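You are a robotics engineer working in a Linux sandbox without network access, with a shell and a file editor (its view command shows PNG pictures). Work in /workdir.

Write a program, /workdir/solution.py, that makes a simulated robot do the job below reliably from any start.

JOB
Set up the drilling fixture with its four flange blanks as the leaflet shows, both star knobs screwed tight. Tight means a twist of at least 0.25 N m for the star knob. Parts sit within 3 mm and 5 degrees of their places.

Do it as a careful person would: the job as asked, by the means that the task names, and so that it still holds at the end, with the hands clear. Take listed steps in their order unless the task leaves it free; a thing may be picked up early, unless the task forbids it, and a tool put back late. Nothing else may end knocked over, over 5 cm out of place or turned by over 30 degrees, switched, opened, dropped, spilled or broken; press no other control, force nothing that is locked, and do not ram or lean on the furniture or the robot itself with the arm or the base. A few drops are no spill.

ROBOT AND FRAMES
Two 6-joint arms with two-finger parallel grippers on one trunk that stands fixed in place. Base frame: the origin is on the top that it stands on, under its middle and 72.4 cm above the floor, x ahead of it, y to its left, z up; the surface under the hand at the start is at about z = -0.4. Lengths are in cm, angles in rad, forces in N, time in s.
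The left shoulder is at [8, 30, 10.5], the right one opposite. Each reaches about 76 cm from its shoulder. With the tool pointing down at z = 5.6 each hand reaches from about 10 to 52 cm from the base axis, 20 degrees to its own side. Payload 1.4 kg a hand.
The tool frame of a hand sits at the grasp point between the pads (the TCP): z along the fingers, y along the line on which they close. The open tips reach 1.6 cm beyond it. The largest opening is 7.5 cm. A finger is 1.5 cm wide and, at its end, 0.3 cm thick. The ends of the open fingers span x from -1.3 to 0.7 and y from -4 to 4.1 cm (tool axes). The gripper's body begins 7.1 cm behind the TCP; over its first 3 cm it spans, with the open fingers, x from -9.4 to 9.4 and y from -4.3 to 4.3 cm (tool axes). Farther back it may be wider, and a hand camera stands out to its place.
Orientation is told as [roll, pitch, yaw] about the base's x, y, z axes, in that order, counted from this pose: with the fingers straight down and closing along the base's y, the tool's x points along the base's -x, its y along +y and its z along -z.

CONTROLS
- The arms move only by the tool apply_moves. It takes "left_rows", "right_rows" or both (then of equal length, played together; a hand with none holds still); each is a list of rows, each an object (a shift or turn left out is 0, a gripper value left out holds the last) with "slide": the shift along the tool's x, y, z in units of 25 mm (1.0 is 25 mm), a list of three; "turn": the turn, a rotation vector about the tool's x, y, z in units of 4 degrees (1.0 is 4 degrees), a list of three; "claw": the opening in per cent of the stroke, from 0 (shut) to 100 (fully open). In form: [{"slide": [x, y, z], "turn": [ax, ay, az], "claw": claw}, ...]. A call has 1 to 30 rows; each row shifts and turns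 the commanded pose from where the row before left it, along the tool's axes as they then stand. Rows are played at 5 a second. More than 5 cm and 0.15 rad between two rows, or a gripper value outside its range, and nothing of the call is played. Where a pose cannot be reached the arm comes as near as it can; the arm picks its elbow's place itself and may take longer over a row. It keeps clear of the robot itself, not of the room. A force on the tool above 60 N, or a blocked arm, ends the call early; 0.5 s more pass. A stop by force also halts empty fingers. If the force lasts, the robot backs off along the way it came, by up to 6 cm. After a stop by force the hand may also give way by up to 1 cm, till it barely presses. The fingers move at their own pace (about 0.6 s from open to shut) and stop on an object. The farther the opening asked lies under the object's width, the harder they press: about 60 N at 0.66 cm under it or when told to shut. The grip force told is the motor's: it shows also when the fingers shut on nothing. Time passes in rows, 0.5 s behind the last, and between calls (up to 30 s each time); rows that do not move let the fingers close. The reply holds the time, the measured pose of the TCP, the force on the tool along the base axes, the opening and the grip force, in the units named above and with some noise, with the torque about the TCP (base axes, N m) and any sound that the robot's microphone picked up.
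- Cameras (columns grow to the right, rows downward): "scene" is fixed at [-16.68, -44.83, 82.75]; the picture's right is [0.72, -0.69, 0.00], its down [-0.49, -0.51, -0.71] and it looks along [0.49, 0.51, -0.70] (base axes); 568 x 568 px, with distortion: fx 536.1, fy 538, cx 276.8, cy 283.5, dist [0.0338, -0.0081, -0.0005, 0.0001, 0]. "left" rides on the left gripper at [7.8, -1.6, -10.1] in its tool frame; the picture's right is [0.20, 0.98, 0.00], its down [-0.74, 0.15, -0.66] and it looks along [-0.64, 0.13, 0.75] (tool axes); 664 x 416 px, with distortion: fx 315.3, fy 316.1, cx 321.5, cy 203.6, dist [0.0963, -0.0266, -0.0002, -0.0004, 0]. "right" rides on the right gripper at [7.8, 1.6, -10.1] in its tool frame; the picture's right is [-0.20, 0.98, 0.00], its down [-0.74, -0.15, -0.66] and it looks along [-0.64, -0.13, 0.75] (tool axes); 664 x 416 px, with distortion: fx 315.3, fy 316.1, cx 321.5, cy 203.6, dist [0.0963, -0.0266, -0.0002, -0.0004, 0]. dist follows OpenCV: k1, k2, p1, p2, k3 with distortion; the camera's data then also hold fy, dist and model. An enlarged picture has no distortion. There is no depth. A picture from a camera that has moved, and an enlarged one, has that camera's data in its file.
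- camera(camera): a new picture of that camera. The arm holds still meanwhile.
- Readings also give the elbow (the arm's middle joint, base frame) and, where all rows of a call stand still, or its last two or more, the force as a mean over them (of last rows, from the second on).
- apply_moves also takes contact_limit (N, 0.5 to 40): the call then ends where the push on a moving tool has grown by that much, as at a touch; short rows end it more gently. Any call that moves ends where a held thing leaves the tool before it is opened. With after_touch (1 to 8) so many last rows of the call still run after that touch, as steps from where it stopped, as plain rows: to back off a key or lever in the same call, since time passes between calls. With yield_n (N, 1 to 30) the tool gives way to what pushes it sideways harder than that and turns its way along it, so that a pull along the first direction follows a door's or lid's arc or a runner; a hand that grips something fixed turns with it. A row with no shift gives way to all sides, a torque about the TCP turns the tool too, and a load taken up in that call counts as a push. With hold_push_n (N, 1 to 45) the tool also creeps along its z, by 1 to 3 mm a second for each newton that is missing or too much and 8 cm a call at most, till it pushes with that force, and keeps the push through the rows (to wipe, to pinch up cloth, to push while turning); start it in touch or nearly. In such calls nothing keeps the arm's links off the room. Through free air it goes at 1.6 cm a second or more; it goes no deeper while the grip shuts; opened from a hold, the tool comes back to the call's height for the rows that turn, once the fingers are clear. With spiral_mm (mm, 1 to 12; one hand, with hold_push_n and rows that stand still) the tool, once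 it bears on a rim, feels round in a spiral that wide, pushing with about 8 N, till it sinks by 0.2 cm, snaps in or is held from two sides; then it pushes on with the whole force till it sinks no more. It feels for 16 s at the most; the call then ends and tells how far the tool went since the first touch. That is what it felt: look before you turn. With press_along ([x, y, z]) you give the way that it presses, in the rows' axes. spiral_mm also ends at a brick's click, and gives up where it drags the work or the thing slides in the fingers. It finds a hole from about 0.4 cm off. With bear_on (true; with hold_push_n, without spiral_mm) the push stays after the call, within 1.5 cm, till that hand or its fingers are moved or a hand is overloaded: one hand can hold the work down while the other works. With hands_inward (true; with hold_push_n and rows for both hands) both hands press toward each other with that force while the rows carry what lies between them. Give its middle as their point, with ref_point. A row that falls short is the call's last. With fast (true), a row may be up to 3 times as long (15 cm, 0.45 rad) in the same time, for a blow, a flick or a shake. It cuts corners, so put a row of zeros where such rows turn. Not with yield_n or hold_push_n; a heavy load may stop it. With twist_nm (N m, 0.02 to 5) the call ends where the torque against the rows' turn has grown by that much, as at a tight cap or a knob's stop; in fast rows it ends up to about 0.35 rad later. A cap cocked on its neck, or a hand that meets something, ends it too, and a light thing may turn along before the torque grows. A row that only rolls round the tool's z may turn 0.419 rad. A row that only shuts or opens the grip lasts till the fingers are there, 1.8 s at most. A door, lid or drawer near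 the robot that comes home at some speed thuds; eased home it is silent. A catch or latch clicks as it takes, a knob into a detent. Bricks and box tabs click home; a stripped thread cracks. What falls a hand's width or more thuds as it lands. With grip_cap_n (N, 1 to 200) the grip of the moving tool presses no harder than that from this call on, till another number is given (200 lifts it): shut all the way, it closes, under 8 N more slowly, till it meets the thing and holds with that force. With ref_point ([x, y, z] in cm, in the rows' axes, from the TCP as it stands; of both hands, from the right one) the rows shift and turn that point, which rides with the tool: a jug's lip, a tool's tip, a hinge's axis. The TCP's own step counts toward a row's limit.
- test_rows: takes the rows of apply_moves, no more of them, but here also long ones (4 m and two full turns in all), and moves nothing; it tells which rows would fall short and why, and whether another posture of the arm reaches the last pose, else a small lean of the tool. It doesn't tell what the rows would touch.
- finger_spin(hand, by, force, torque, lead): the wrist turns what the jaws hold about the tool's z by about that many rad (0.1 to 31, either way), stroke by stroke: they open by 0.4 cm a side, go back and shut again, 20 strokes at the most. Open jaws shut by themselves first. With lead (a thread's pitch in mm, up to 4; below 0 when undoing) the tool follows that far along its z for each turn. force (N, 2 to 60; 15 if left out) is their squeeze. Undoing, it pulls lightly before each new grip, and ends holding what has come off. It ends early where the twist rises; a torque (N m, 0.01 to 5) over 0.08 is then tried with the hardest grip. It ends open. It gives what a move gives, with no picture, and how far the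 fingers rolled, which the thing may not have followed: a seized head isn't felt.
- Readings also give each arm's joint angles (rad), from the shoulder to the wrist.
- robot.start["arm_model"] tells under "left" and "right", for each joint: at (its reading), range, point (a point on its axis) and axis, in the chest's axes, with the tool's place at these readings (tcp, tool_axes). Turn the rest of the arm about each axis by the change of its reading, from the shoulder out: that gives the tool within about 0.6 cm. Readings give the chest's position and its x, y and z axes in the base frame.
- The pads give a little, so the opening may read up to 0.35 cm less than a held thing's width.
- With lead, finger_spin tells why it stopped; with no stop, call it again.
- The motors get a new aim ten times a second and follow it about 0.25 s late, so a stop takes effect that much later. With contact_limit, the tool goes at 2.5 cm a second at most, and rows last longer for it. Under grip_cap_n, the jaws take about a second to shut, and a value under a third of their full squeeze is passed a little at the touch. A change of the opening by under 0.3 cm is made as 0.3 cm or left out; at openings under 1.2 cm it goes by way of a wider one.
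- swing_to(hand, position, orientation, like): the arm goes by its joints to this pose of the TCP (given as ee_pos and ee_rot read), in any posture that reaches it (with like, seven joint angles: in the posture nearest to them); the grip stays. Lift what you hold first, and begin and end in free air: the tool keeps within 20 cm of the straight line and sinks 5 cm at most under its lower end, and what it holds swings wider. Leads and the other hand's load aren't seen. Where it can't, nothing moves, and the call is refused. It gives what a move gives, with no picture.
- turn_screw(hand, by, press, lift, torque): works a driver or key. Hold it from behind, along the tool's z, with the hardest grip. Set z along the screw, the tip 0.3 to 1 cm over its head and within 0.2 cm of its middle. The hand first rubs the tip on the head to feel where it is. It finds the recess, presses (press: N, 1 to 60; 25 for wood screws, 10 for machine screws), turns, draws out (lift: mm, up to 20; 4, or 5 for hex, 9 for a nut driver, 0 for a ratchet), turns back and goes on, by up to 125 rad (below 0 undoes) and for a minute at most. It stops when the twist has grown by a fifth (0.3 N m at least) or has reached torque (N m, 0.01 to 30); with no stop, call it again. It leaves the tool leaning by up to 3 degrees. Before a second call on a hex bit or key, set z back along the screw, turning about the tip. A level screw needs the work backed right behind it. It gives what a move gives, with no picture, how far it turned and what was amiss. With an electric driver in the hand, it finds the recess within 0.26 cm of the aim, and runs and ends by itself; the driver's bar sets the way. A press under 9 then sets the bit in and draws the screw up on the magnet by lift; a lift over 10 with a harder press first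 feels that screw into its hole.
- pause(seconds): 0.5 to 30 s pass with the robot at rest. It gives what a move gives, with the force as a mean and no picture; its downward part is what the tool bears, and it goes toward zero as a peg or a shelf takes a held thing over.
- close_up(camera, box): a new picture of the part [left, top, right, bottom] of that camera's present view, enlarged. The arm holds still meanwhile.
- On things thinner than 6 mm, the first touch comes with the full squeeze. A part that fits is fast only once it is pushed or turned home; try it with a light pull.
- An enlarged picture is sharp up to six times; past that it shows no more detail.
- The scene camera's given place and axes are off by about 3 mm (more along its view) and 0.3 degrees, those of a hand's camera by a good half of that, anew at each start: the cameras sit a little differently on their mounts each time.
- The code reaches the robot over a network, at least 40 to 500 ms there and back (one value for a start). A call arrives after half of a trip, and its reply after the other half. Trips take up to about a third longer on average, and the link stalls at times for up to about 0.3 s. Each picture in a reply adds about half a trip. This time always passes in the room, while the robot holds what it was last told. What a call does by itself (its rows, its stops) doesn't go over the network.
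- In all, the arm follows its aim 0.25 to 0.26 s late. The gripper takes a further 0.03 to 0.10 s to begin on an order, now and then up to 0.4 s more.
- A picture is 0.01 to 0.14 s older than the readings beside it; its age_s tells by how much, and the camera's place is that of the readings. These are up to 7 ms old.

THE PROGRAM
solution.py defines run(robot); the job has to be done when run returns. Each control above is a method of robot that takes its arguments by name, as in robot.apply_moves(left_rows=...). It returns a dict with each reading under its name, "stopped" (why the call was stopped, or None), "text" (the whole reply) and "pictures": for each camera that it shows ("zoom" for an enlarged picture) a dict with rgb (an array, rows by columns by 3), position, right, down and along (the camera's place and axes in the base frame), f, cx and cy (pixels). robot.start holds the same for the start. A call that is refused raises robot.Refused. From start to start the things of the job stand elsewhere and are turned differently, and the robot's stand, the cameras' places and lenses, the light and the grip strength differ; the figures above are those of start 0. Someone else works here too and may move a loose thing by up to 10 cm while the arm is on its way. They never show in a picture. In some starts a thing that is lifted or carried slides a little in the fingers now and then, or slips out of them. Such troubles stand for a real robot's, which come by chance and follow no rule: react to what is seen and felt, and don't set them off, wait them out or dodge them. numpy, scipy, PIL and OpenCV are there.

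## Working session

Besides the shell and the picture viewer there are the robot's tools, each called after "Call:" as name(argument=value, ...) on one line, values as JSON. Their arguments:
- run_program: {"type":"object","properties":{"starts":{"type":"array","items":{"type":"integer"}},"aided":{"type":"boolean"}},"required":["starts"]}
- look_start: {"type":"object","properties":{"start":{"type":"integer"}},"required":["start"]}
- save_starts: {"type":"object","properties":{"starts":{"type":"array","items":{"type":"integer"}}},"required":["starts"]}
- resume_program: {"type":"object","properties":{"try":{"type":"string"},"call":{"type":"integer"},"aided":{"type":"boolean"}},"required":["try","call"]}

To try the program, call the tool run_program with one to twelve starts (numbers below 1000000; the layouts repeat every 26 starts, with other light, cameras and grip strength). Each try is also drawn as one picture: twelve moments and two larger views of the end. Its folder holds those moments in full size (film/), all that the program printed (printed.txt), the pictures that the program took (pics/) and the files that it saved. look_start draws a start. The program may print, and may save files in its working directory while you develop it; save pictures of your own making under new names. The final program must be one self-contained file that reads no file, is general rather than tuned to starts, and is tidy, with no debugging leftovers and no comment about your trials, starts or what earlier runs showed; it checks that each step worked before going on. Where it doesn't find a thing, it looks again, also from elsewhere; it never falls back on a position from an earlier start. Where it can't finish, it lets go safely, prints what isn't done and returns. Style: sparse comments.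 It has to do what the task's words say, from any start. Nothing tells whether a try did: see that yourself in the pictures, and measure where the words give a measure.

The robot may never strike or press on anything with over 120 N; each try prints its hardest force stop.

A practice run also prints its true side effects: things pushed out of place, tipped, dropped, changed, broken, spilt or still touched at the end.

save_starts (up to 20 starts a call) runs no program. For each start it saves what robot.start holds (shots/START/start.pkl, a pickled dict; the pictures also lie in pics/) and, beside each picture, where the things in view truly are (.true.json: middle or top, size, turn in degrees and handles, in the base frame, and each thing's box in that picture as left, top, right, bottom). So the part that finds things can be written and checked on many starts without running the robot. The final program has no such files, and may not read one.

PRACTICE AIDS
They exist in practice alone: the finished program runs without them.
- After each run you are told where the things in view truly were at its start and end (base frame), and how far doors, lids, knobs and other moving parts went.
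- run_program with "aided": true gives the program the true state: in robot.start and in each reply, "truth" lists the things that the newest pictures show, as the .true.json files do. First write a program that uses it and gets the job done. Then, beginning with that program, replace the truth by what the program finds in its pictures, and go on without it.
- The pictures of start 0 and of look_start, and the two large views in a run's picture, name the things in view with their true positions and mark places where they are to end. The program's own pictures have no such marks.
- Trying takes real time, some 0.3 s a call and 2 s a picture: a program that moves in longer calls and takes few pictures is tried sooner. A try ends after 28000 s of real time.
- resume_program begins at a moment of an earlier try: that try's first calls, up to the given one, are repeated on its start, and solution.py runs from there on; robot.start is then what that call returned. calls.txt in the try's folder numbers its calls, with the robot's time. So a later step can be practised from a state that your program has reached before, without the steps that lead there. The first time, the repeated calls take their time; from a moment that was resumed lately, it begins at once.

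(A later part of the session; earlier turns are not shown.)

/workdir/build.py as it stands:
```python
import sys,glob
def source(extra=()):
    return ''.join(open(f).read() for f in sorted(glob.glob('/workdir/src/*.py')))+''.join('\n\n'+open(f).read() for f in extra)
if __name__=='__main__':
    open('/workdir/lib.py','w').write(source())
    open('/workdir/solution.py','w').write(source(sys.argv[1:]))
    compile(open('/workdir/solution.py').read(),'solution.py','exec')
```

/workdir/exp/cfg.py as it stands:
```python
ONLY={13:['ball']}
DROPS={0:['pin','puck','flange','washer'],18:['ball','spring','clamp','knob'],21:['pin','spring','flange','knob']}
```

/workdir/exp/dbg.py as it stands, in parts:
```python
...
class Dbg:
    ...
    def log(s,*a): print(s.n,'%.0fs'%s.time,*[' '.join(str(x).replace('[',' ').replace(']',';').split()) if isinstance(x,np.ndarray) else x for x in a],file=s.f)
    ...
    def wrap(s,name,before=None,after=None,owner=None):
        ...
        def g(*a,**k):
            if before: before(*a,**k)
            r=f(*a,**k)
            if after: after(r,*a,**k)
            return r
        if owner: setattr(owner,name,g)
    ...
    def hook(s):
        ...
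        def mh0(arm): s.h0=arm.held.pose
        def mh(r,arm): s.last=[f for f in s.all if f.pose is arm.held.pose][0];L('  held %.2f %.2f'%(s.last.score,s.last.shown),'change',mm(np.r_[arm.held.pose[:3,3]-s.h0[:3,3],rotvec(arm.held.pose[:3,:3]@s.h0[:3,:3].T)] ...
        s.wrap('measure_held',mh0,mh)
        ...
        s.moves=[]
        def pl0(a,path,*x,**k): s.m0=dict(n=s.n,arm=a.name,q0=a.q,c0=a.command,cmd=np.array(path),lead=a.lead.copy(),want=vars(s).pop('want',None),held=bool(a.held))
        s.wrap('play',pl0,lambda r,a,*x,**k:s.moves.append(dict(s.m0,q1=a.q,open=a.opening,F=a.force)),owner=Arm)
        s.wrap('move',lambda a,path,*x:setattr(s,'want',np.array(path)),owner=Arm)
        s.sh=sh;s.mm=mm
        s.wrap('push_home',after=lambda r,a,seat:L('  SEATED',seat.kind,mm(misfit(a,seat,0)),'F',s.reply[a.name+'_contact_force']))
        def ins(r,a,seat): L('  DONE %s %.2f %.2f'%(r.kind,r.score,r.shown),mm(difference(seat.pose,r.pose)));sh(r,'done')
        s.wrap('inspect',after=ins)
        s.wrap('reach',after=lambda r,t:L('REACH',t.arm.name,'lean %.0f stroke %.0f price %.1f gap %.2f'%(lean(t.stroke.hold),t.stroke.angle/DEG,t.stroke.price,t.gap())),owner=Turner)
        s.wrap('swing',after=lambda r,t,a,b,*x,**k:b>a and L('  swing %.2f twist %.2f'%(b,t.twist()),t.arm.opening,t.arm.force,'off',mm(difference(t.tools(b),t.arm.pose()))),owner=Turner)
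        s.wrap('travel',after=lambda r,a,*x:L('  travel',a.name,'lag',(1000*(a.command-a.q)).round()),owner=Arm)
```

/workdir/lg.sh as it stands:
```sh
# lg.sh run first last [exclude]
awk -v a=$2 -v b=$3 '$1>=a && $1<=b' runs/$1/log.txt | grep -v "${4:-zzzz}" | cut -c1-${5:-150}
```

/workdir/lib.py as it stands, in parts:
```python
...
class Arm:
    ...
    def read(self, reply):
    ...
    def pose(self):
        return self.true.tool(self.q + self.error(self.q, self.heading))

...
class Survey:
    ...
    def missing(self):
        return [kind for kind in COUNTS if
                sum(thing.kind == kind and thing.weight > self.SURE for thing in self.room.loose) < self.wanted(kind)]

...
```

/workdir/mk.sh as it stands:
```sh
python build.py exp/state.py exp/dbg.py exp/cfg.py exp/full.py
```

```bash
cd /workdir && python - <<'E'
s=open('exp/dbg.py').read()
s=s.replace("s.last=[f for f in s.all if f.pose is arm.held.pose][0]","s.last=[f for f in s.all if f.score==arm.held.score][-1]")
s=s.replace("""            if before: before(*a,**k)
            r=f(*a,**k)
            if after: after(r,*a,**k)
""","""            try: before and before(*a,**k)
            except Exception as e: s.log('HOOK',name,repr(e))
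            r=f(*a,**k)
            try: after and after(r,*a,**k)
            except Exception as e: s.log('HOOK',name,repr(e))
""").replace("[-40:]","[-60:]")
s=s.replace("        s.wrap('reach',","        s.wrap('note',after=lambda r,sv,v:L('  note',v.pose[:3,3].round(),sv.missing()),owner=Survey)\n        s.wrap('reach',")
open('exp/dbg.py','w').write(s)
E
./mk.sh; grep -v "plate" runs/028_start20/log.txt | tail -12 | cut -c1-120; grep -h SURVEY runs/028*/log.txt; grep -v "plate\|travel" runs/028_start13/log.txt | tail -9 | cut -c1-100| head -6
```

```text
  File "solution.py", line 1979, in pick
    measure_held(arm)
    ~~~~~~~~~~~~^^^^^
  File "solution.py", line 2459, in g
    if after: after(r,*a,**k)
              ~~~~~^^^^^^^^^^
  File "solution.py", line 2480, in mh
    def mh(r,arm): s.last=[f for f in s.all if f.pose is arm.held.pose][0];L('  held %.2f %.2f'%(s.last.score,s.last.sho
                          ~~~~~~~~~~~~~~~~~~~~~~~~~~~~~~~~~~~~~~~~~~~~~^^^
IndexError: list index out of range

92 262s PRINT real 472 cpu 134
41 90s SURVEY missing [] real 198
52 84s SURVEY missing [] real 278
47 89s SURVEY missing [] real 222
66 194s SURVEY missing [] real 378
68 213s SURVEY missing [] real 425
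41 89s SURVEY missing [] real 241
64 217s SURVEY missing [] real 412
43 90s SURVEY missing [] real 215
43 81s SURVEY missing [] real 173
  File "solution.py", line 2459, in g
    if after: after(r,*a,**k)
              ~~~~~^^^^^^^^^^
  File "solution.py", line 2480, in mh
    def mh(r,arm): s.last=[f for f in s.all if f.pose is arm.held.pose][0];L('  held %.2f %.2f'%(s.l
                          ~~~~~~~~~~~~~~~~~~~~~~~~~~~~~~~~~~~~~~~~~~~~~^^^
```

```bash
cd /workdir && grep "^[0-9]" runs/028_start20/log.txt | awk '$1>=66' | grep -v "plate" | cut -c1-150 | uniq -f2 -c; grep "^[0-9]" runs/028_start13/log.txt | awk '$1>=52' | grep -v "plate\|travel"  | cut -c1-110; python - <<'E'
import pickle,numpy as np
np.set_printoptions(precision=3,suppress=True,linewidth=150)
for m in pickle.load(open('runs/028_start20/moves.pkl','rb')):
    if 70<=m['n']<=76: print(m['n'],m['arm'],m['q1'],(1000*(m['cmd'][-1]-m['q1'])).round(),m['open'],m['F'])
E
```

```text
      1 67 213s   travel right lag 2. 25. -26. -10. 14. 16.;
      1 68 213s SURVEY missing [] real 425
      1 70 213s PICK pin right 9.7 10. 1.8; lean -0 w 3.1 price 1.8 -> 7. 4.5 0.5;
      1 71 225s   travel right lag -1. 19. -7. -8. -4. 18.;
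      1 72 225s   spot pin 0.80 1.00 moved -0.3 0.56 0.53; tilt 1 low 0.42
      1 74 228s   spot pin 0.79 1.00 moved -0.06 -0.03 0. ; tilt 1 low 0.42
      1 76 232s   settle 0.9 -1.1 -0.3 -0.2 -0.1 0.1;
      1 78 236s STOP stopped in row 6 (right hand): the held thing left the tool; the commanded pose is now the measured one
      1 78 236s PRINT Trying again: the right hand was held up (stopped in row 6 (right hand): the held thing left the tool; the commanded pose is now the mea
      1 81 241s   travel right lag -1. 28. -2. 6. 11. 10.;
      1 82 241s PICK pin right 27.3 9.5 1.8; lean 7 w 3.1 price 1.8 -> 7. -4.5 0.5;
      1 83 250s   travel right lag 3. 21. -7. -10. 0. -11.;
      1 84 250s   spot pin 0.84 1.00 moved -0.3 0.49 0.35; tilt 1 low 0.19
      1 86 252s   spot pin 0.82 1.00 moved 0.07 -0.03 0.05; tilt 0 low 0.24
      1 89 258s   settle 0.8 -0.4 1.1 -0.3 0. -0.1;
      1 92 262s PRINT Traceback (most recent call last):
      1 92 262s PRINT real 472 cpu 134
53 130s   spot ball 0.79 0.84 moved 0.05 -0.39 -0.4 ; tilt 96 low -0.03
58 138s   settle -2.7 -0.3 -1.7 -0.2 -0.2 0.1;
61 142s PRINT Trying again: the fingers missed the ball
61 142s PICK ball left 71.7 21.4 1.5; lean 142 w 2.2 price 138.2 -> 16.9 -4.7 -0.6;
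63 150s   spot ball 0.73 0.97 moved 3.22 0.58 0.17; tilt 97 low 0.14
63 150s PICK ball left 75. 22. 1.6; lean -105 w 2.2 price 97.2 -> 18. -7.4 -0.6;
65 160s   spot ball 0.76 1.00 moved -0.08 0.36 -0.07; tilt 97 low 0.07
67 162s   spot ball 0.77 0.98 moved 0.11 0.03 0.01; tilt 96 low 0.08
76 175s   settle 0.2 -5.3 -4.6 0.3 -1.6 0.5;
79 179s PRINT Traceback (most recent call last):
79 179s PRINT real 310 cpu 50
70 right [1.495 0.693 1.104 1.307 0.016 0.059] [-1. 19. -7. -8. -4. 18.] 5.1 [-0.4, -2.8, 0.8]
72 right [1.497 0.71  1.182 1.209 0.017 0.057] [ 1. 29.  4. -6. -3. -0.] 5.1 [-0.3, 0.0, 2.3]
74 right [1.498 0.714 1.213 1.176 0.015 0.055] [  4.  29.   3.  -6. -17. -13.] 5.1 [-0.1, 0.4, 2.2]
75 right [1.496 0.711 1.211 1.176 0.016 0.056] [  2. -33.  -3. -13.  -1.   1.] 5.1 [-0.1, 3.4, -1.0]
76 right [1.496 0.712 1.212 1.177 0.017 0.056] [ 0. -4. -6. -0. -1.  1.] 3.1 [-0.2, 1.2, 0.9]
```

Call:
run_program(starts=[39,0,18,21,4,7,10,20])

```text
start 39: the program ran to its end; ended at 2861 s after 1689 calls; force stops 0; side effects: none; picture: runs/029_start39/film.png
truly, at the start (base frame, cm): locating pin middle [34.9, 34.4, 1.5], turned -1.0 degrees; flange blank middle [6.5, -11.0, 0.8], turned 153.0 degrees; locating pin middle [40.7, 31.1, 1.5], turned 65.0 degrees; flange blank middle [0.6, 12.1, 0.8], turned 35.0 degrees; locating pin middle [32.3, 23.9, 1.5], turned 166.0 degrees; flange blank middle [18.9, 16.9, 0.8], turned 132.0 degrees; locating pin middle [39.1, -9.5, 1.5], turned -24.0 degrees; flange blank middle [13.5, 8.5, 0.8], turned -8.0 degrees; tooling ball middle [70.3, 21.6, 0.8], turned -113.0 degrees; brass setting puck middle [60.8, 35.0, 2.2], turned -95.0 degrees; lift spring middle [48.4, 5.4, 1.3], turned 76.0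 degrees; bridge clamp middle [16.4, -18.7, 0.8], turned -133.0 degrees; thick washer middle [43.1, 44.3, 0.1], turned -155.0 degrees; lift spring middle [47.8, 38.9, 1.3], turned -159.0 degrees; bridge clamp middle [23.5, -7.9, 0.7], turned -24.0 degrees; thick washer middle [41.5, 23.9, 0.1], turned 26.0 degrees
truly, at the end (base frame, cm): locating pin middle [40.7, 10.7, 2.3], turned -33.0 degrees; flange blank middle [40.8, 10.7, 4.0], turned -118.0 degrees; locating pin middle [34.0, 16.8, 2.3], turned 23.0 degrees; flange blank middle [24.7, 6.5, 4.0], turned 107.0 degrees; flange blank middle [34.0, 16.8, 4.0], turned 132.0 degrees; flange blank middle [31.4, 0.4, 4.0], turned -10.0 degrees; tooling ball middle [29.4, 11.6, 3.1], turned 171.0 degrees; brass setting puck middle [36.0, 5.5, 2.4], turned -127.0 degrees; lift spring middle [37.4, 13.8, 3.5], turned 63.0 degrees; bridge clamp middle [28.1, 3.5, 5.4], turned -42.0 degrees; thick washer middle [37.4, 13.8, 6.8], turned 88.0 degrees; lift spring middle [28.0, 3.4, 3.5], turned 130.0 degrees; bridge clamp middle [37.4, 13.8, 5.4], turned 138.0 degrees; thick washer middle [28.0, 3.5, 6.8], turned 83.0 degrees; star knob middle [37.4, 13.8, 8.4], turned -36.0 degrees; star knob middle [28.0, 3.4, 8.4], turned -138.0 degrees
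A star knob is tight at 0.52 N m.
A star knob is tight at 0.57 N m.
real 3707 cpu 447

start 0: the program ran to its end; ended at 2302 s after 1198 calls; force stops 0; side effects: none; picture: runs/029_start0/film.png
truly, at the start (base frame, cm): locating pin middle [50.4, 10.5, 1.4], turned 160.0 degrees; flange blank middle [11.5, -0.6, 0.7], turned 161.0 degrees; locating pin middle [30.3, 31.0, 1.4], turned -128.0 degrees; flange blank middle [28.1, -28.5, 0.7], turned 54.0 degrees; locating pin middle [36.5, 26.2, 1.4], turned -31.0 degrees; flange blank middle [14.0, 18.2, 0.7], turned 75.0 degrees; locating pin middle [14.1, 35.1, 1.4], turned 143.0 degrees; flange blank middle [25.5, -12.8, 0.7], turned -48.0 degrees; tooling ball middle [44.4, 55.7, 2.2], turned 151.0 degrees; brass setting puck middle [46.8, -4.1, 1.5], turned -139.0 degrees; lift spring middle [43.8, 25.1, 1.1], turned -43.0 degrees; bridge clamp middle [45.1, -29.0, 0.5], turned 86.0 degrees; thick washer middle [57.3, 35.8, 0.0], turned -159.0 degrees; lift spring middle [27.1, 38.0, 1.1], turned 179.0 degrees; bridge clamp middle [7.8, -10.9, 0.5], turned 112.0 degrees; thick washer middle [19.0, 24.2, 0.0], turned 125.0 degrees
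truly, at the end (base frame, cm): locating pin middle [28.7, 4.5, 2.2], turned 162.0 degrees; flange blank middle [37.5, 2.5, 3.9], turned -124.0 degrees; flange blank middle [28.7, 4.4, 3.9], turned 58.0 degrees; locating pin middle [31.7, 18.2, 2.2], turned 10.0 degrees; flange blank middle [40.5, 16.2, 3.9], turned 14.0 degrees; flange blank middle [31.7, 18.2, 3.9], turned -15.0 degrees; tooling ball middle [30.2, 11.3, 3.0], turned 85.0 degrees; brass setting puck middle [39.1, 9.3, 2.3], turned -131.0 degrees; lift spring middle [33.2, 3.5, 3.3], turned -80.0 degrees; bridge clamp middle [33.1, 3.4, 5.3], turned -12.0 degrees; thick washer middle [36.2, 17.3, 6.7], turned 169.0 degrees; lift spring middle [36.2, 17.1, 3.3], turned 119.0 degrees; bridge clamp middle [36.1, 17.2, 5.3], turned -12.0 degrees; thick washer middle [33.1, 3.5, 6.7], turned -73.0 degrees; star knob middle [33.1, 3.5, 8.3], turned -42.0 degrees; star knob middle [36.2, 17.2, 8.3], turned 142.0 degrees
A star knob is tight at 0.57 N m.
A star knob is tight at 0.55 N m.
real 3010 cpu 469

start 18: the program ran to its end; ended at 3580 s after 1708 calls; force stops 0; side effects: none; picture: runs/029_start18/film.png
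truly, at the start (base frame, cm): locating pin middle [54.4, -4.4, 1.6], turned 52.0 degrees; flange blank middle [26.7, -38.1, 0.9], turned -66.0 degrees; locating pin middle [25.8, 26.9, 1.6], turned -23.0 degrees; flange blank middle [33.7, -62.9, 0.9], turned -14.0 degrees; locating pin middle [20.2, 10.5, 1.6], turned 144.0 degrees; flange blank middle [54.5, -23.7, 0.9], turned -21.0 degrees; locating pin middle [39.8, -5.2, 1.6], turned -95.0 degrees; flange blank middle [25.0, -53.5, 0.9], turned -86.0 degrees; tooling ball middle [33.8, -7.4, 2.4], turned 30.0 degrees; brass setting puck middle [27.8, -0.2, 1.7], turned 67.0 degrees; lift spring middle [24.2, -18.3, 1.3], turned 81.0 degrees; bridge clamp middle [64.8, -43.0, 0.7], turned -163.0 degrees; lift spring middle [6.3, 8.2, 1.3], turned -56.0 degrees; bridge clamp middle [51.2, -51.0, 1.3], turned -87.0 degrees; thick washer middle [54.5, 2.7, 0.2], turned -177.0 degrees; star knob middle [16.5, -7.7, 1.0], turned -132.0 degrees
truly, at the end (base frame, cm): locating pin middle [35.0, -28.0, 2.4], turned 22.0 degrees; flange blank middle [44.0, -26.8, 4.1], turned -69.0 degrees; flange blank middle [42.2, -12.9, 4.1], turned 9.0 degrees; locating pin middle [44.0, -26.8, 2.4], turned 54.0 degrees; flange blank middle [33.3, -14.1, 4.1], turned -21.0 degrees; locating pin middle [42.2, -13.0, 2.4], turned -155.0 degrees; flange blank middle [35.1, -28.0, 4.1], turned 3.0 degrees; tooling ball middle [34.2, -21.1, 3.2], turned -83.0 degrees; brass setting puck middle [43.1, -19.9, 2.5], turned 21.0 degrees; lift spring middle [37.7, -13.5, 3.5], turned -32.0 degrees; bridge clamp middle [39.6, -27.3, 5.5], turned -172.0 degrees; thick washer middle [37.7, -13.6, 6.9], turned -81.0 degrees; lift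 spring middle [39.5, -27.4, 3.5], turned 155.0 degrees; bridge clamp middle [37.7, -13.5, 5.5], turned -173.0 degrees; thick washer middle [39.6, -27.4, 6.9], turned 154.0 degrees; star knob middle [36.4, -3.9, 1.5], turned -178.0 degrees
~~~^^^^^^^^^^^^^^^^^^^^^^^^^^^^^^^^^^^^^^^^^^^^^^^^^^^^^^^^^^^^^^^^^^^^^^
  File "solution.py", line 2368, in fill
    print('Trying again:', trouble)
    ~~~~~^^^^^^^^^^^^^^^^^^^^^^^^^^
  File "solution.py", line 2433, in pr
    if s.tr>troubles: s.tr=-99;raise RuntimeError('too many troubles')
                               ^^^^^^^^^^^^^^^^^^^^^^^^^^^^^^^^^^^^^^^
RuntimeError: too many troubles

real 4670 cpu 1234

start 21: the program ran to its end; ended at 3561 s after 1532 calls; force stops 1, the hardest at 61 N; side effects: none; picture: runs/029_start21/film.png
truly, at the start (base frame, cm): locating pin middle [21.6, 40.1, 1.7], turned 58.0 degrees; flange blank middle [47.6, -7.1, 1.0], turned -41.0 degrees; locating pin middle [66.0, 40.4, 1.7], turned -78.0 degrees; flange blank middle [31.9, -15.1, 1.0], turned -10.0 degrees; locating pin middle [41.4, 54.7, 1.7], turned -50.0 degrees; flange blank middle [18.2, 1.4, 1.0], turned 127.0 degrees; locating pin middle [31.3, 35.1, 1.7], turned -9.0 degrees; flange blank middle [17.9, -10.2, 1.0], turned -154.0 degrees; tooling ball middle [27.5, 27.0, 2.5], turned -41.0 degrees; brass setting puck middle [28.1, 12.4, 1.8], turned -108.0 degrees; lift spring middle [22.8, 16.8, 1.5], turned 89.0 degrees; bridge clamp middle [29.7, -25.6, 0.8], turned -46.0 degrees; thick washer middle [26.3, 3.3, 0.3], turned -141.0 degrees; lift spring middle [68.2, 45.0, 1.5], turned 73.0 degrees; bridge clamp middle [53.5, -30.1, 0.8], turned 17.0 degrees; thick washer middle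 [57.7, 51.3, 0.3], turned -136.0 degrees
truly, at the end (base frame, cm): flange blank middle [42.0, -0.8, 4.2], turned -13.0 degrees; locating pin middle [33.1, 1.0, 2.5], turned -138.0 degrees; flange blank middle [36.0, 14.7, 4.2], turned -101.0 degrees; flange blank middle [33.1, 1.0, 4.2], turned 173.0 degrees; locating pin middle [44.8, 12.9, 2.5], turned 18.0 degrees; flange blank middle [44.9, 12.9, 4.2], turned -63.0 degrees; tooling ball middle [34.6, 7.8, 3.3], turned -42.0 degrees; brass setting puck middle [43.4, 6.1, 2.6], turned -102.0 degrees; lift spring middle [37.6, 0.1, 3.7], turned -87.0 degrees; bridge clamp middle [40.5, 13.8, 5.6], turned -12.0 degrees; thick washer middle [37.6, 0.0, 7.0], turned -135.0 degrees; lift spring middle [40.4, 13.7, 3.7], turned 1.0 degrees; bridge clamp middle [37.5, 0.0, 5.6], turned -12.0 degrees; thick washer middle [40.5, 13.8, 7.0], turned -164.0 degrees; star knob middle [2.9, -7.7, 1.9], turned -74.0 degrees; star knob middle [37.6, 0.1, 9.5], turned -28.0 degrees
~~~^^^^^^^^^^^^^^^^^^^^^^^^^^^^^^^^^^^^^^^^^^^^^^^^^^^^^^^^^^^^^^^^^^^^^^
  File "solution.py", line 2368, in fill
    print('Trying again:', trouble)
    ~~~~~^^^^^^^^^^^^^^^^^^^^^^^^^^
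  File "solution.py", line 2433, in pr
    if s.tr>troubles: s.tr=-99;raise RuntimeError('too many troubles')
                               ^^^^^^^^^^^^^^^^^^^^^^^^^^^^^^^^^^^^^^^
RuntimeError: too many troubles

real 4487 cpu 1175

start 4: the program ran to its end; ended at 1316 s after 737 calls; force stops 0; side effects: none; picture: runs/029_start4/film.png
truly, at the start (base frame, cm): locating pin middle [50.6, 14.0, 1.2], turned 129.0 degrees; flange blank middle [49.6, -6.8, 0.5], turned 123.0 degrees; locating pin middle [29.5, 37.3, 1.2], turned -109.0 degrees; flange blank middle [23.6, -14.8, 0.5], turned 9.0 degrees; locating pin middle [24.9, 31.6, 1.2], turned 179.0 degrees; flange blank middle [17.1, -6.2, 0.5], turned -23.0 degrees; locating pin middle [18.4, 14.5, 1.2], turned -178.0 degrees; tooling ball middle [51.2, 23.9, 2.0], turned -177.0 degrees; brass setting puck middle [30.1, 22.8, 1.3], turned -96.0 degrees; lift spring middle [20.8, 43.3, 0.9], turned 134.0 degrees; bridge clamp middle [8.9, -2.9, 0.3], turned 77.0 degrees; thick washer middle [36.9, 48.7, -0.2], turned 163.0 degrees; lift spring middle [47.3, 5.5, 0.9], turned 33.0 degrees; bridge clamp middle [54.8, -20.9, 0.3], turned -24.0 degrees; thick washer middle [51.5, 28.7, -0.2], turned -79.0 degrees; star knob middle [30.9, 53.6, 0.6], turned -71.0 degrees
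truly, at the end (base frame, cm): locating pin middle [29.9, 12.4, 2.0], turned 144.0 degrees; flange blank middle [29.7, -1.7, 3.7], turned 89.0 degrees; flange blank middle [29.8, 12.4, 3.7], turned 68.0 degrees; flange blank middle [38.8, 12.2, 3.7], turned 8.0 degrees; flange blank middle [38.7, -1.8, 3.7], turned -89.0 degrees; tooling ball middle [29.8, 5.3, 2.8], turned 138.0 degrees; brass setting puck middle [38.8, 5.3, 2.1], turned -112.0 degrees; lift spring middle [34.4, 12.3, 3.1], turned 61.0 degrees; bridge clamp middle [34.3, 12.4, 5.1], turned 179.0 degrees; thick washer middle [34.3, 12.3, 6.4], turned 129.0 degrees; lift spring middle [34.3, -1.7, 3.1], turned 15.0 degrees; bridge clamp middle [34.1, -1.8, 5.1], turned -1.0 degrees; thick washer middle [34.1, -1.7, 6.4], turned -80.0 degrees; star knob middle [34.4, 12.3, 8.0], turned -169.0 degrees; star knob middle [34.2, -1.7, 8.0], turned 93.0 degrees; locator stand middle [40.6, 34.2, 0.4], turned -91.0 degrees
A star knob is tight at 0.59 N m.
A star knob is tight at 0.52 N m.
real 1644 cpu 125

start 7: the program ran to its end; ended at 1407 s after 783 calls; force stops 0; side effects: none; picture: runs/029_start7/film.png
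truly, at the start (base frame, cm): locating pin middle [45.2, 4.0, 1.4], turned -176.0 degrees; flange blank middle [20.1, -14.2, 0.9], turned -112.0 degrees; locating pin middle [25.1, 16.3, 1.6], turned -9.0 degrees; flange blank middle [24.5, -37.0, 0.9], turned 116.0 degrees; locating pin middle [27.5, 5.3, 1.3], turned 152.0 degrees; flange blank middle [52.2, -19.8, 0.9], turned 11.0 degrees; locating pin middle [47.7, 0.8, 1.6], turned 61.0 degrees; flange blank middle [36.6, -40.5, 0.9], turned 176.0 degrees; tooling ball middle [9.6, 11.4, 2.4], turned -111.0 degrees; brass setting puck middle [44.6, 37.0, 1.7], turned 102.0 degrees; lift spring middle [11.5, 16.1, 1.3], turned 61.0 degrees; bridge clamp middle [27.7, -28.3, 0.7], turned -8.0 degrees; thick washer middle [30.5, 19.7, 0.2], turned -35.0 degrees; bridge clamp middle [31.0, -49.7, 0.7], turned -90.0 degrees; thick washer middle [54.0, -8.8, 0.2], turned 72.0 degrees; star knob middle [14.4, 0.0, 1.0], turned 162.0 degrees
truly, at the end (base frame, cm): flange blank middle [40.8, -4.1, 4.1], turned -128.0 degrees; flange blank middle [32.7, -18.6, 4.1], turned 129.0 degrees; flange blank middle [31.9, -4.6, 4.1], turned -4.0 degrees; flange blank middle [41.7, -18.0, 4.1], turned -127.0 degrees; tooling ball middle [32.3, -11.5, 3.2], turned 178.0 degrees; brass setting puck middle [41.3, -11.0, 2.5], turned 54.0 degrees; lift spring middle [37.2, -18.3, 3.5], turned -17.0 degrees; bridge clamp middle [37.2, -18.3, 5.5], turned 3.0 degrees; thick washer middle [36.3, -4.3, 6.8], turned -19.0 degrees; lift spring middle [36.4, -4.3, 3.5], turned 159.0 degrees; bridge clamp middle [36.4, -4.3, 5.5], turned 4.0 degrees; thick washer middle [37.2, -18.2, 6.8], turned 58.0 degrees; star knob middle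 [37.2, -18.3, 8.4], turned 74.0 degrees; star knob middle [36.4, -4.3, 8.4], turned 92.0 degrees; clamp rest middle [47.9, -37.7, 0.4], turned -87.0 degrees
A star knob is tight at 0.63 N m.
A star knob is tight at 0.57 N m.
real 1704 cpu 131

start 10: the program ran to its end; ended at 1479 s after 847 calls; force stops 0; side effects: none; picture: runs/029_start10/film.png
truly, at the start (base frame, cm): locating pin middle [45.1, 27.8, 1.1], turned 103.0 degrees; flange blank middle [30.0, -37.8, 0.3], turned 22.0 degrees; locating pin middle [22.6, -9.5, 0.8], turned -22.0 degrees; flange blank middle [12.6, -47.0, 0.3], turned -146.0 degrees; locating pin middle [31.7, 4.6, 1.1], turned 103.0 degrees; flange blank middle [16.9, -12.5, 0.3], turned 95.0 degrees; locating pin middle [47.9, -1.5, 1.1], turned 170.0 degrees; flange blank middle [24.2, -21.8, 0.3], turned 7.0 degrees; tooling ball middle [11.0, 0.2, 1.8], turned -65.0 degrees; brass setting puck middle [36.9, 32.5, 1.2], turned -22.0 degrees; lift spring middle [17.8, 9.7, 0.8], turned -154.0 degrees; bridge clamp middle [51.7, -49.1, 0.2], turned 157.0 degrees; thick washer middle [21.9, -2.8, -0.4], turned 5.0 degrees; lift spring middle [15.6, -3.0, 0.8], turned 19.0 degrees; bridge clamp middle [37.4, -31.9, 0.2], turned -81.0 degrees; thick washer middle [49.8, -14.0, -0.4], turned 95.0 degrees
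truly, at the end (base frame, cm): locating pin middle [39.2, -4.9, 1.9], turned 82.0 degrees; flange blank middle [30.4, -6.8, 3.5], turned 50.0 degrees; flange blank middle [42.1, -18.6, 3.5], turned -87.0 degrees; flange blank middle [33.3, -20.5, 3.5], turned 50.0 degrees; flange blank middle [39.2, -4.9, 3.5], turned 37.0 degrees; tooling ball middle [31.9, -13.6, 2.6], turned -114.0 degrees; brass setting puck middle [40.6, -11.7, 2.0], turned 79.0 degrees; lift spring middle [37.7, -19.5, 3.0], turned 146.0 degrees; bridge clamp middle [37.6, -19.5, 5.0], turned -168.0 degrees; thick washer middle [34.8, -5.9, 6.3], turned -68.0 degrees; lift spring middle [34.8, -5.8, 3.0], turned -74.0 degrees; bridge clamp middle [34.8, -5.9, 5.0], turned 12.0 degrees; thick washer middle [37.8, -19.5, 6.3], turned 35.0 degrees; star knob middle [34.8, -5.8, 7.9], turned 99.0 degrees; star knob middle [37.7, -19.5, 7.9], turned 158.0 degrees; clamp rest middle [51.1, -37.1, -0.2], turned -78.0 degrees
A star knob is tight at 0.58 N m.
A star knob is tight at 0.61 N m.
real 1897 cpu 185

start 20: the program ran to its end; ended at 1747 s after 841 calls; force stops 0; side effects: none; picture: runs/029_start20/film.png
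truly, at the start (base frame, cm): locating pin middle [39.3, 26.7, 1.7], turned -135.0 degrees; flange blank middle [51.9, -34.6, 1.0], turned 180.0 degrees; flange blank middle [24.2, -56.9, 1.0], turned 106.0 degrees; locating pin middle [27.6, 9.2, 1.7], turned -133.0 degrees; flange blank middle [28.6, -39.3, 1.0], turned 113.0 degrees; locating pin middle [10.1, 9.7, 1.7], turned -154.0 degrees; flange blank middle [53.0, -60.5, 1.0], turned -2.0 degrees; tooling ball middle [51.9, 7.2, 0.9], turned -82.0 degrees; brass setting puck middle [33.7, 25.9, 1.8], turned 158.0 degrees; lift spring middle [47.0, -20.3, 1.4], turned 3.0 degrees; bridge clamp middle [13.5, -48.7, 0.8], turned -64.0 degrees; lift spring middle [28.3, -4.5, 1.4], turned -176.0 degrees; bridge clamp middle [34.8, -51.0, 0.8], turned -85.0 degrees; thick washer middle [52.9, 14.1, 0.3], turned -104.0 degrees; star knob middle [14.2, -14.2, 1.1], turned 88.0 degrees; star knob middle [20.4, 11.4, 1.1], turned -70.0 degrees
truly, at the end (base frame, cm): locating pin middle [32.7, -13.9, 2.5], turned 169.0 degrees; flange blank middle [33.4, -27.8, 4.2], turned 178.0 degrees; locating pin middle [41.7, -13.4, 2.5], turned 73.0 degrees; flange blank middle [41.6, -13.5, 4.2], turned -150.0 degrees; locating pin middle [33.4, -27.8, 2.5], turned 168.0 degrees; flange blank middle [42.4, -27.4, 4.2], turned 128.0 degrees; locating pin middle [42.4, -27.4, 2.5], turned 99.0 degrees; flange blank middle [32.7, -13.9, 4.2], turned 58.0 degrees; tooling ball middle [33.1, -20.8, 3.3], turned -97.0 degrees; brass setting puck middle [42.1, -20.4, 2.6], turned 81.0 degrees; lift spring middle [37.2, -13.6, 3.6], turned 31.0 degrees; bridge clamp middle [37.9, -27.6, 5.6], turned 3.0 degrees; thick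 washer middle [37.9, -27.7, 6.9], turned -118.0 degrees; lift spring middle [37.9, -27.7, 3.6], turned 137.0 degrees; bridge clamp middle [37.1, -13.7, 5.6], turned 3.0 degrees; thick washer middle [37.2, -13.7, 6.9], turned -136.0 degrees
A star knob is tight at 0.59 N m.
A star knob is tight at 0.57 N m.
real 2215 cpu 250
```

```bash
cd /workdir; cat > sm.sh <<'E'
# sm.sh run [first] [last]: picks that led to trouble or a relay, compactly
awk -v a=${2:-0} -v b=${3:-99999} '$1<a||$1>b{next} / PICK /{if(p&&!d)print p; p=sprintf("%s %s %s (%.0f,%.0f,%.1f) L%s $%.0f",$1,$4,substr($5,1,1),$6,$7,$8,$10,$14);d=0;s=0} / spot /&&!s{s=1;p=p" T"$(NF-2)" "$5} / DONE /{d=1} /PRINT Trying/{t=$0;sub(/.*again: (the )?/,"",t);sub(/.*held thing left.*/,"SLIP",t);print p" !"$1" "substr(t,1,60);p=""}' runs/$1/log.txt
E
chmod +x sm.sh; for s in 39 4 7 10 20 0; do echo == $s; ./sm.sh 029_start$s; done
```

```text
== 39
139 pin r (40,-9,1.5) L7 $2 !141 right arm fell short (stopped in row 10 (right hand): the ar
141 pin r (40,-9,1.5) L-0 $2 !143 right arm fell short (stopped in row 6 (right hand): the arm
168 ball l (71,22,0.7) L142 $84 T95 0.84 !182 ball cannot be set down as it is held
 !182 ball cannot be set down as it is held
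188 ball l (13,-7,1.7) L105 $36 T94 0.73
190 ball l (13,-7,1.2) L97 $38 T94 0.63
205 ball l (27,26,0.7) L75 $39 T95 0.60
221 ball l (47,25,0.7) L-90 $42 T96 0.68
236 ball l (13,0,1.2) L-52 $21 T97 0.76
375 flange l (14,9,0.7) L7 $0 T3 0.04 !378 flange is not where it was
378 flange l (21,6,2.2) L105 $29 T90 0.10 !381 flange is not where it was
569 clamp r (24,-7,0.7) L7 $27 T34 0.81
586 clamp l (12,-11,0.7) L7 $0 T3 0.81 !596 left hand does not get there
645 washer l (43,45,0.0) Llean $0 T0 0.66 !844 washer does not find its seat
850 washer l (14,1,0.6) L7 $3 T5 0.60 !1050 washer does not find its seat
1418 knob r (47,0,0.8) L15 $0 !1421 right arm fell short (stopped in row 7 (right hand): the arm
1421 knob r (47,0,0.8) L15 $0 !1423 right arm fell short (stopped in row 6 (right hand): the arm
== 4
397 clamp r (8,-3,0.2) L-15 $19 T1 0.84
== 7
100 pin l (46,3,1.8) L97 $18 T90 0.79
154 pin l (28,5,1.8) L-82 $17 T127 0.73
== 10
107 pin l (45,28,0.5) L7 $2 T4 0.05 !111 pin is not where it was
111 pin l (23,-10,0.3) L97 $18 T128 0.76
166 pin l (51,31,0.3) L-90 $30 T128 0.82
248 puck l (37,33,0.7) L30 $1 T1 0.88 !257 SLIP
273 puck l (33,33,-0.0) Llean $0 T89 0.81
== 20
228 ball l (51,8,1.0) Llean $0 T91 0.61
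== 0
43 pin l (30,31,1.2) L7 $2 T1 0.84 !61 pin does not sit right
61 pin l (39,18,3.4) L7 $2 T1 0.72 !68 SLIP
215 puck r (46,-4,1.3) L22 $1 T1 0.85 !237 puck does not sit right
237 puck r (38,13,2.8) L120 $31 T89 0.74
338 flange l (11,-0,0.5) L-0 $0 T1 0.70 !356 flange does not sit right
504 clamp l (7,-11,0.5) L-0 $14 T2 0.84 !521 left hand does not get there
521 clamp l (7,-11,0.6) L-0 $21 T0 0.84 !535 fingers missed the clamp
535 clamp r (7,-11,0.7) L15 $14 T4 0.75
553 clamp l (21,-18,0.4) L15 $0 T36 0.82
557 clamp r (21,-18,0.7) L-0 $24 T36 0.87
611 washer l (18,24,-0.2) L7 $3 T3 0.55 !629 washer does not sit right
629 washer l (35,20,1.8) L-23 $62 T1 0.48 !637 left hand does not get there
637 washer l (35,20,2.0) Llean $0 T4 0.49 !640 washer is not where it was
640 washer l (28,24,0.6) L-75 $28 T92 0.11 !643 washer is not where it was
643 washer r (38,15,5.9) L-60 $17 T88 0.03 !648 washer is not where it was
 !648 no washer can be taken to its place
714 washer l (34,20,2.5) L45 $53 T1 0.67
716 washer l (35,20,2.0) Llean $0 T1 0.64 !731 left hand does not get there
731 washer l (35,20,2.0) Llean $0 T1 0.43 !735 washer is not where it was
 !751 no washer can be taken to its place
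768 washer l (31,-3,0.6) L97 $44 T90 0.00 !771 washer is not where it was
782 washer l (39,19,5.7) L45 $15 T42 0.08 !785 washer is not where it was
803 knob l (25,22,0.5) L15 $70 T0 0.84 !818 no washer can be taken to its place
 !818 no washer can be taken to its place
834 washer l (42,20,2.8) L52 $24 T52 0.17 !837 washer is not where it was
849 washer l (35,20,2.0) Llean $0 T1 0.65 !867 washer does not show between the fingers
```

```bash
cd /workdir && for s in 18 21; do echo == $s; ./sm.sh 029_start$s; done
```

```text
== 18
167 ball r (34,-8,2.3) L7 $4 T1 0.62 !186 ball does not sit right
186 ball r (36,-24,3.1) L113 $41 T97 0.71
201 ball l (19,4,1.1) L60 $21 T97 0.61
273 spring r (25,-18,1.3) L7 $0 T2 0.72 !291 spring does not sit right
328 spring r (43,-52,0.6) L-90 $88 T95 0.58 !341 SLIP
345 spring l (27,18,0.8) L52 $13 T84 0.52
349 spring r (27,17,1.0) Llean $0 T90 0.74 !383 spring does not sit right
432 flange r (25,-54,0.9) L7 $0 T3 0.05 !435 flange is not where it was
435 flange r (34,-63,0.8) L7 $0 T1 0.68 !444 SLIP
557 clamp r (51,-50,1.7) L22 $1 T0 0.87 !577 clamp does not sit right
768 knob r (17,-8,0.9) L7 $0 T1 0.72 !787 knob does not sit right
787 knob r (25,-12,0.9) L7 $0 T1 0.89 !811 no knob can be taken to its place
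 !825 no knob can be taken to its place
844 knob l (36,-4,1.7) L-135 $118 T162 0.70 !851 knob is not where it was
 !913 no knob can be taken to its place
 !971 no knob can be taken to its place
 !1028 no knob can be taken to its place
1088 knob l (36,-11,6.2) L-128 $17 T170 0.08 !1091 knob is not where it was
 !1155 no knob can be taken to its place
 !1218 no knob can be taken to its place
 !1277 no knob can be taken to its place
 !1339 no knob can be taken to its place
 !1399 no knob can be taken to its place
 !1460 no knob can be taken to its place
 !1521 no knob can be taken to its place
1581 knob l (32,-11,6.4) L30 $2 T30 0.13 !1584 knob is not where it was
1645 knob l (37,-6,1.7) L135 $35 T84 0.14 !1648 knob is not where it was
 !1708 no knob can be taken to its place
== 21
43 pin l (31,34,1.6) L7 $2 T0 0.84 !61 pin does not sit right
221 spring r (22,16,1.2) L15 $0 T4 0.68 !240 spring does not sit right
240 spring l (68,44,1.3) L45 $7 T10 0.03 !244 spring is not where it was
244 spring l (69,54,1.2) L52 $13 T3 0.67 !288 no spring can be taken to its place
292 spring r (40,5,3.6) L-45 $20 T89 0.68
294 spring r (40,4,2.8) L-75 $29 T97 0.69
296 spring l (40,4,2.7) L113 $33 T101 0.68
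350 flange r (32,-16,0.8) L7 $0 T0 0.77 !368 flange does not sit right
641 knob l (27,50,0.8) L15 $0 T1 0.76 !660 knob does not sit right
660 knob l (54,15,0.8) L15 $0 T1 0.91 !738 no knob is to be found
 !789 no knob is to be found
 !843 no knob is to be found
 !897 no knob is to be found
 !948 no knob is to be found
1002 knob l (32,6,3.8) L-38 $6 T90 0.11 !1005 knob is not where it was
 !1057 no knob is to be found
1112 knob l (3,-18,1.8) L-68 $37 T88 0.73
1116 knob l (4,-16,2.4) L90 $18 T87 0.65 !1123 left arm fell short (None)
1123 knob r (4,-16,2.5) L-120 $21 T86 0.04 !1129 knob is not where it was
1129 knob r (2,-9,2.6) L90 $39 T90 0.63 !1134 right arm fell short (None)
1134 knob r (2,-9,2.1) L-98 $48 T89 0.69 !1142 right arm fell short (stopped in row 5 (right hand): the for
1142 knob r (2,-9,2.2) L52 $42 T89 0.23 !1147 knob is not where it was
 !1208 no knob is to be found
 !1259 no knob is to be found
 !1316 no knob is to be found
 !1368 no knob is to be found
1420 knob r (38,-2,10.0) Llean $0 T85 0.17 !1424 knob is not where it was
1476 knob l (37,0,10.0) Llean $0 T93 0.15 !1480 knob is not where it was
 !1532 no knob is to be found
```

```bash
cd /workdir && sed -i 's/ \/ PICK \/{/ \/ PICK \/{gsub(\/ ;\/,";");/' sm.sh; grep "STOP" runs/029_start39/log.txt | head -3 | cut -c1-220; ./lg.sh 029_start39 645 690 "zzz" 130 | cut -d' ' -f1,3- | tr -s ' '; ./lg.sh 029_start39 690 1400 "plate\|travel" 130 | grep "held\|PICK\|SEATED\|DONE" | cut -d' ' -f1,3- | tr -s ' ' | sed 's/change.*vs/vs/' | head -34
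```

```text
141 330s STOP stopped in row 10 (right hand): the arm was blocked (forearm on something outside); the commanded pose is now the measured one
143 337s STOP stopped in row 6 (right hand): the arm was blocked (forearm on something outside); the commanded pose is now the measured one
1421 2201s STOP stopped in row 7 (right hand): the arm was blocked (forearm on something outside); the commanded pose is now the measured one
645 DONE clamp 0.81 0.73 -0.2 0.5 0.2 -0.5 0.3 0. ;
645 PICK washer left 43.3 44.9 0. ; lean 7 w 2.5 price 2.9 -> -7. 0. 4.9;
646 TEXT hardest press of base, trunk or arm so far: 67 N
646 travel left lag 8. -12. 52. -42. 7. 11.;
647 spot washer 0.66 0.98 moved -0.33 0.54 -0.1 ; tilt 0 low -0.08
648 TEXT hardest press of base, trunk or arm so far: 67 N
649 spot washer 0.69 1.00 moved -0.07 -0.09 0.12; tilt 2 low 0.02
650 TEXT hardest press of base, trunk or arm so far: 67 N
651 TEXT hardest press of base, trunk or arm so far: 67 N
652 TEXT hardest press of base, trunk or arm so far: 67 N
653 TEXT hardest press of base, trunk or arm so far: 67 N
654 TEXT hardest press of base, trunk or arm so far: 67 N
655 TEXT hardest press of base, trunk or arm so far: 67 N
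656 TEXT hardest press of base, trunk or arm so far: 67 N
657 TEXT hardest press of base, trunk or arm so far: 67 N
657 settle -2.5 -0.3 1. -0.2 4.2 -0. ;
658 TEXT hardest press of base, trunk or arm so far: 67 N
659 TEXT hardest press of base, trunk or arm so far: 67 N
660 held 0.65 0.72 change -2.9 0.2 -1.1 -1.1 0.7 0.2; vs plan 2.5 0.2 0.2; open 2.37
661 TEXT hardest press of base, trunk or arm so far: 67 N
661 travel left lag -12. -27. 72. -30. 17. 14.;
662 held 0.63 0.72 change 0.1 -0. -0.1 -0.1 0. 0. ; vs plan 2.6 0.2 0.1; open 2.37
663 plate 0.77 184 corr -1.1 -0.5 -1.1; off -10.4 4.3 -20.6 1.1 0.6 -0. ;
664 TEXT hardest press of base, trunk or arm so far: 67 N
665 plate 0.76 159 corr 0.3 1.1 0.6; off -3.4 -0.5 -8.2 0.4 0.1 -0. ;
666 held 0.62 0.72 change 0.1 -0.1 -0.1 0.3 -0.2 -0.1; vs plan 2.6 0.1 -0. ; open 2.37
667 TEXT hardest press of base, trunk or arm so far: 67 N
668 plate 0.75 161 corr 0.3 -0.1 -0. ; off -3.3 -0.5 -8.7 0.7 0.8 0. ;
669 TEXT hardest press of base, trunk or arm so far: 67 N
670 plate 0.74 158 corr -0.3 -2.2 -0.2; off -0.8 0.5 -10.7 0.7 0.3 0. ;
671 TEXT hardest press of base, trunk or arm so far: 67 N
672 plate 0.75 156 corr -0.2 0.2 -0.1; off -2.5 1.3 -7.9 0.7 0.8 -0. ;
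673 TEXT hardest press of base, trunk or arm so far: 67 N
674 plate 0.73 169 corr 0.3 0.1 0.3; off -1.2 0.4 -13.6 0.6 0.5 0. ;
675 TEXT hardest press of base, trunk or arm so far: 67 N
676 plate 0.76 159 corr 0. -0.5 -0.3; off -2.2 0.8 -9.4 0.7 0.9 -0. ;
677 TEXT hardest press of base, trunk or arm so far: 67 N
678 plate 0.75 171 corr 0. 0.3 -0.1; off -1.8 1.1 -15.6 0.8 0.9 0. ;
679 TEXT hardest press of base, trunk or arm so far: 67 N
680 plate 0.75 160 corr -0.1 -0.3 0.1; off -2. 0.9 -9.8 0.8 0.9 -0. ;
681 TEXT hardest press of base, trunk or arm so far: 67 N
682 plate 0.73 167 corr 0.6 0.5 0.2; off -1.1 -0.2 -12.3 0.8 0.8 -0. ;
683 TEXT hardest press of base, trunk or arm so far: 67 N
684 plate 0.76 151 corr -0.4 0.3 0.3; off -1.6 -0.4 -4.4 -0.2 -1.2 0. ;
685 TEXT hardest press of base, trunk or arm so far: 67 N
686 plate 0.74 163 corr 0.1 0. -0.2; off -0.8 2.5 -10. 1.3 -0. -0. ;
687 TEXT hardest press of base, trunk or arm so far: 67 N
688 plate 0.74 147 corr -0.4 0.1 -0.1; off -1. -0.8 -4.7 0.1 -1.6 -0. ;
689 TEXT hardest press of base, trunk or arm so far: 67 N
690 plate 0.73 157 corr 0.2 -0.7 0.3; off -1.5 0.8 -8.7 1.1 -0.1 0. ;
696 held 0.65 0.72 vs plan 2.7 0.1 -0.1; open 2.37
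716 held 0.62 0.71 vs plan 2.8 0.1 -0.3; open 2.37
734 held 0.64 0.71 vs plan 2.8 0.1 -0.2; open 2.37
756 held 0.69 0.71 vs plan 2.8 0.2 -0.2; open 2.37
768 held 0.71 0.72 vs plan 2.7 0.2 -0. ; open 2.37
786 held 0.69 0.72 vs plan 2.7 0.3 0. ; open 2.37
816 held 0.68 0.72 vs plan 2.7 0.2 0. ; open 2.37
850 PICK washer left 13.5 1. 0.6; lean 7 w 2.5 price 2.6 -> -7. 0. 4.9;
864 held 0.66 0.71 vs plan -0.4 0.4 1.7; open 2.37
866 held 0.68 0.72 vs plan -0.6 0.4 1.9; open 2.37
870 held 0.71 0.72 vs plan -0.7 0.4 2.1; open 2.37
900 held 0.56 0.70 vs plan -0.7 0.3 2. ; open 2.37
918 held 0.67 0.71 vs plan -0.8 0.3 1.9; open 2.37
940 held 0.57 0.70 vs plan -0.9 0.3 1.9; open 2.37
970 held 0.59 0.71 vs plan -0.8 0.3 1.8; open 2.37
996 held 0.71 0.71 vs plan -0.8 0.3 1.8; open 2.37
1026 held 0.62 0.71 vs plan -0.8 0.3 1.8; open 2.37
1040 held 0.57 0.71 vs plan -0.8 0.3 1.8; open 2.37
1056 PICK washer left 18.6 -6.7 0.9; lean 15 w 2.5 price 2.9 -> -7. 0. 4.9;
1068 held 0.75 0.70 vs plan -0.2 0.2 1.8; open 2.37
1070 held 0.62 0.71 vs plan -0.4 0.2 2.1; open 2.37
1074 held 0.60 0.71 vs plan -0.5 0.2 2.2; open 2.37
1084 held 0.62 0.71 vs plan -0.6 0.2 2.3; open 2.37
1114 held 0.56 0.71 vs plan -0.7 0.2 2.2; open 2.37
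1137 held 0.76 0.58 vs plan -0.1 0.1 1.3; open 2.37
1137 SEATED washer -0.7 -1.3 -2. -0.3 -0.7 -0. ; F [0.0, 0.7, 1.7]
1141 DONE washer 0.73 0.88 0. 1. 0.8 0.1 -0. -0. ;
1141 PICK washer left 41.8 24.6 0. ; lean 7 w 2.5 price 3.0 -> 7. 0. 4.9;
1150 held 0.68 0.71 vs plan -1. 0.1 0.7; open 2.39
1152 held 0.69 0.71 vs plan -1.1 0.2 0.9; open 2.39
1156 held 0.69 0.71 vs plan -1. 0.2 0.9; open 2.39
1174 held 0.62 0.71 vs plan -1.1 0.2 0.9; open 2.39
1204 held 0.65 0.71 vs plan -1. 0.2 0.9; open 2.39
1222 held 0.62 0.71 vs plan -1. 0.2 0.9; open 2.39
```

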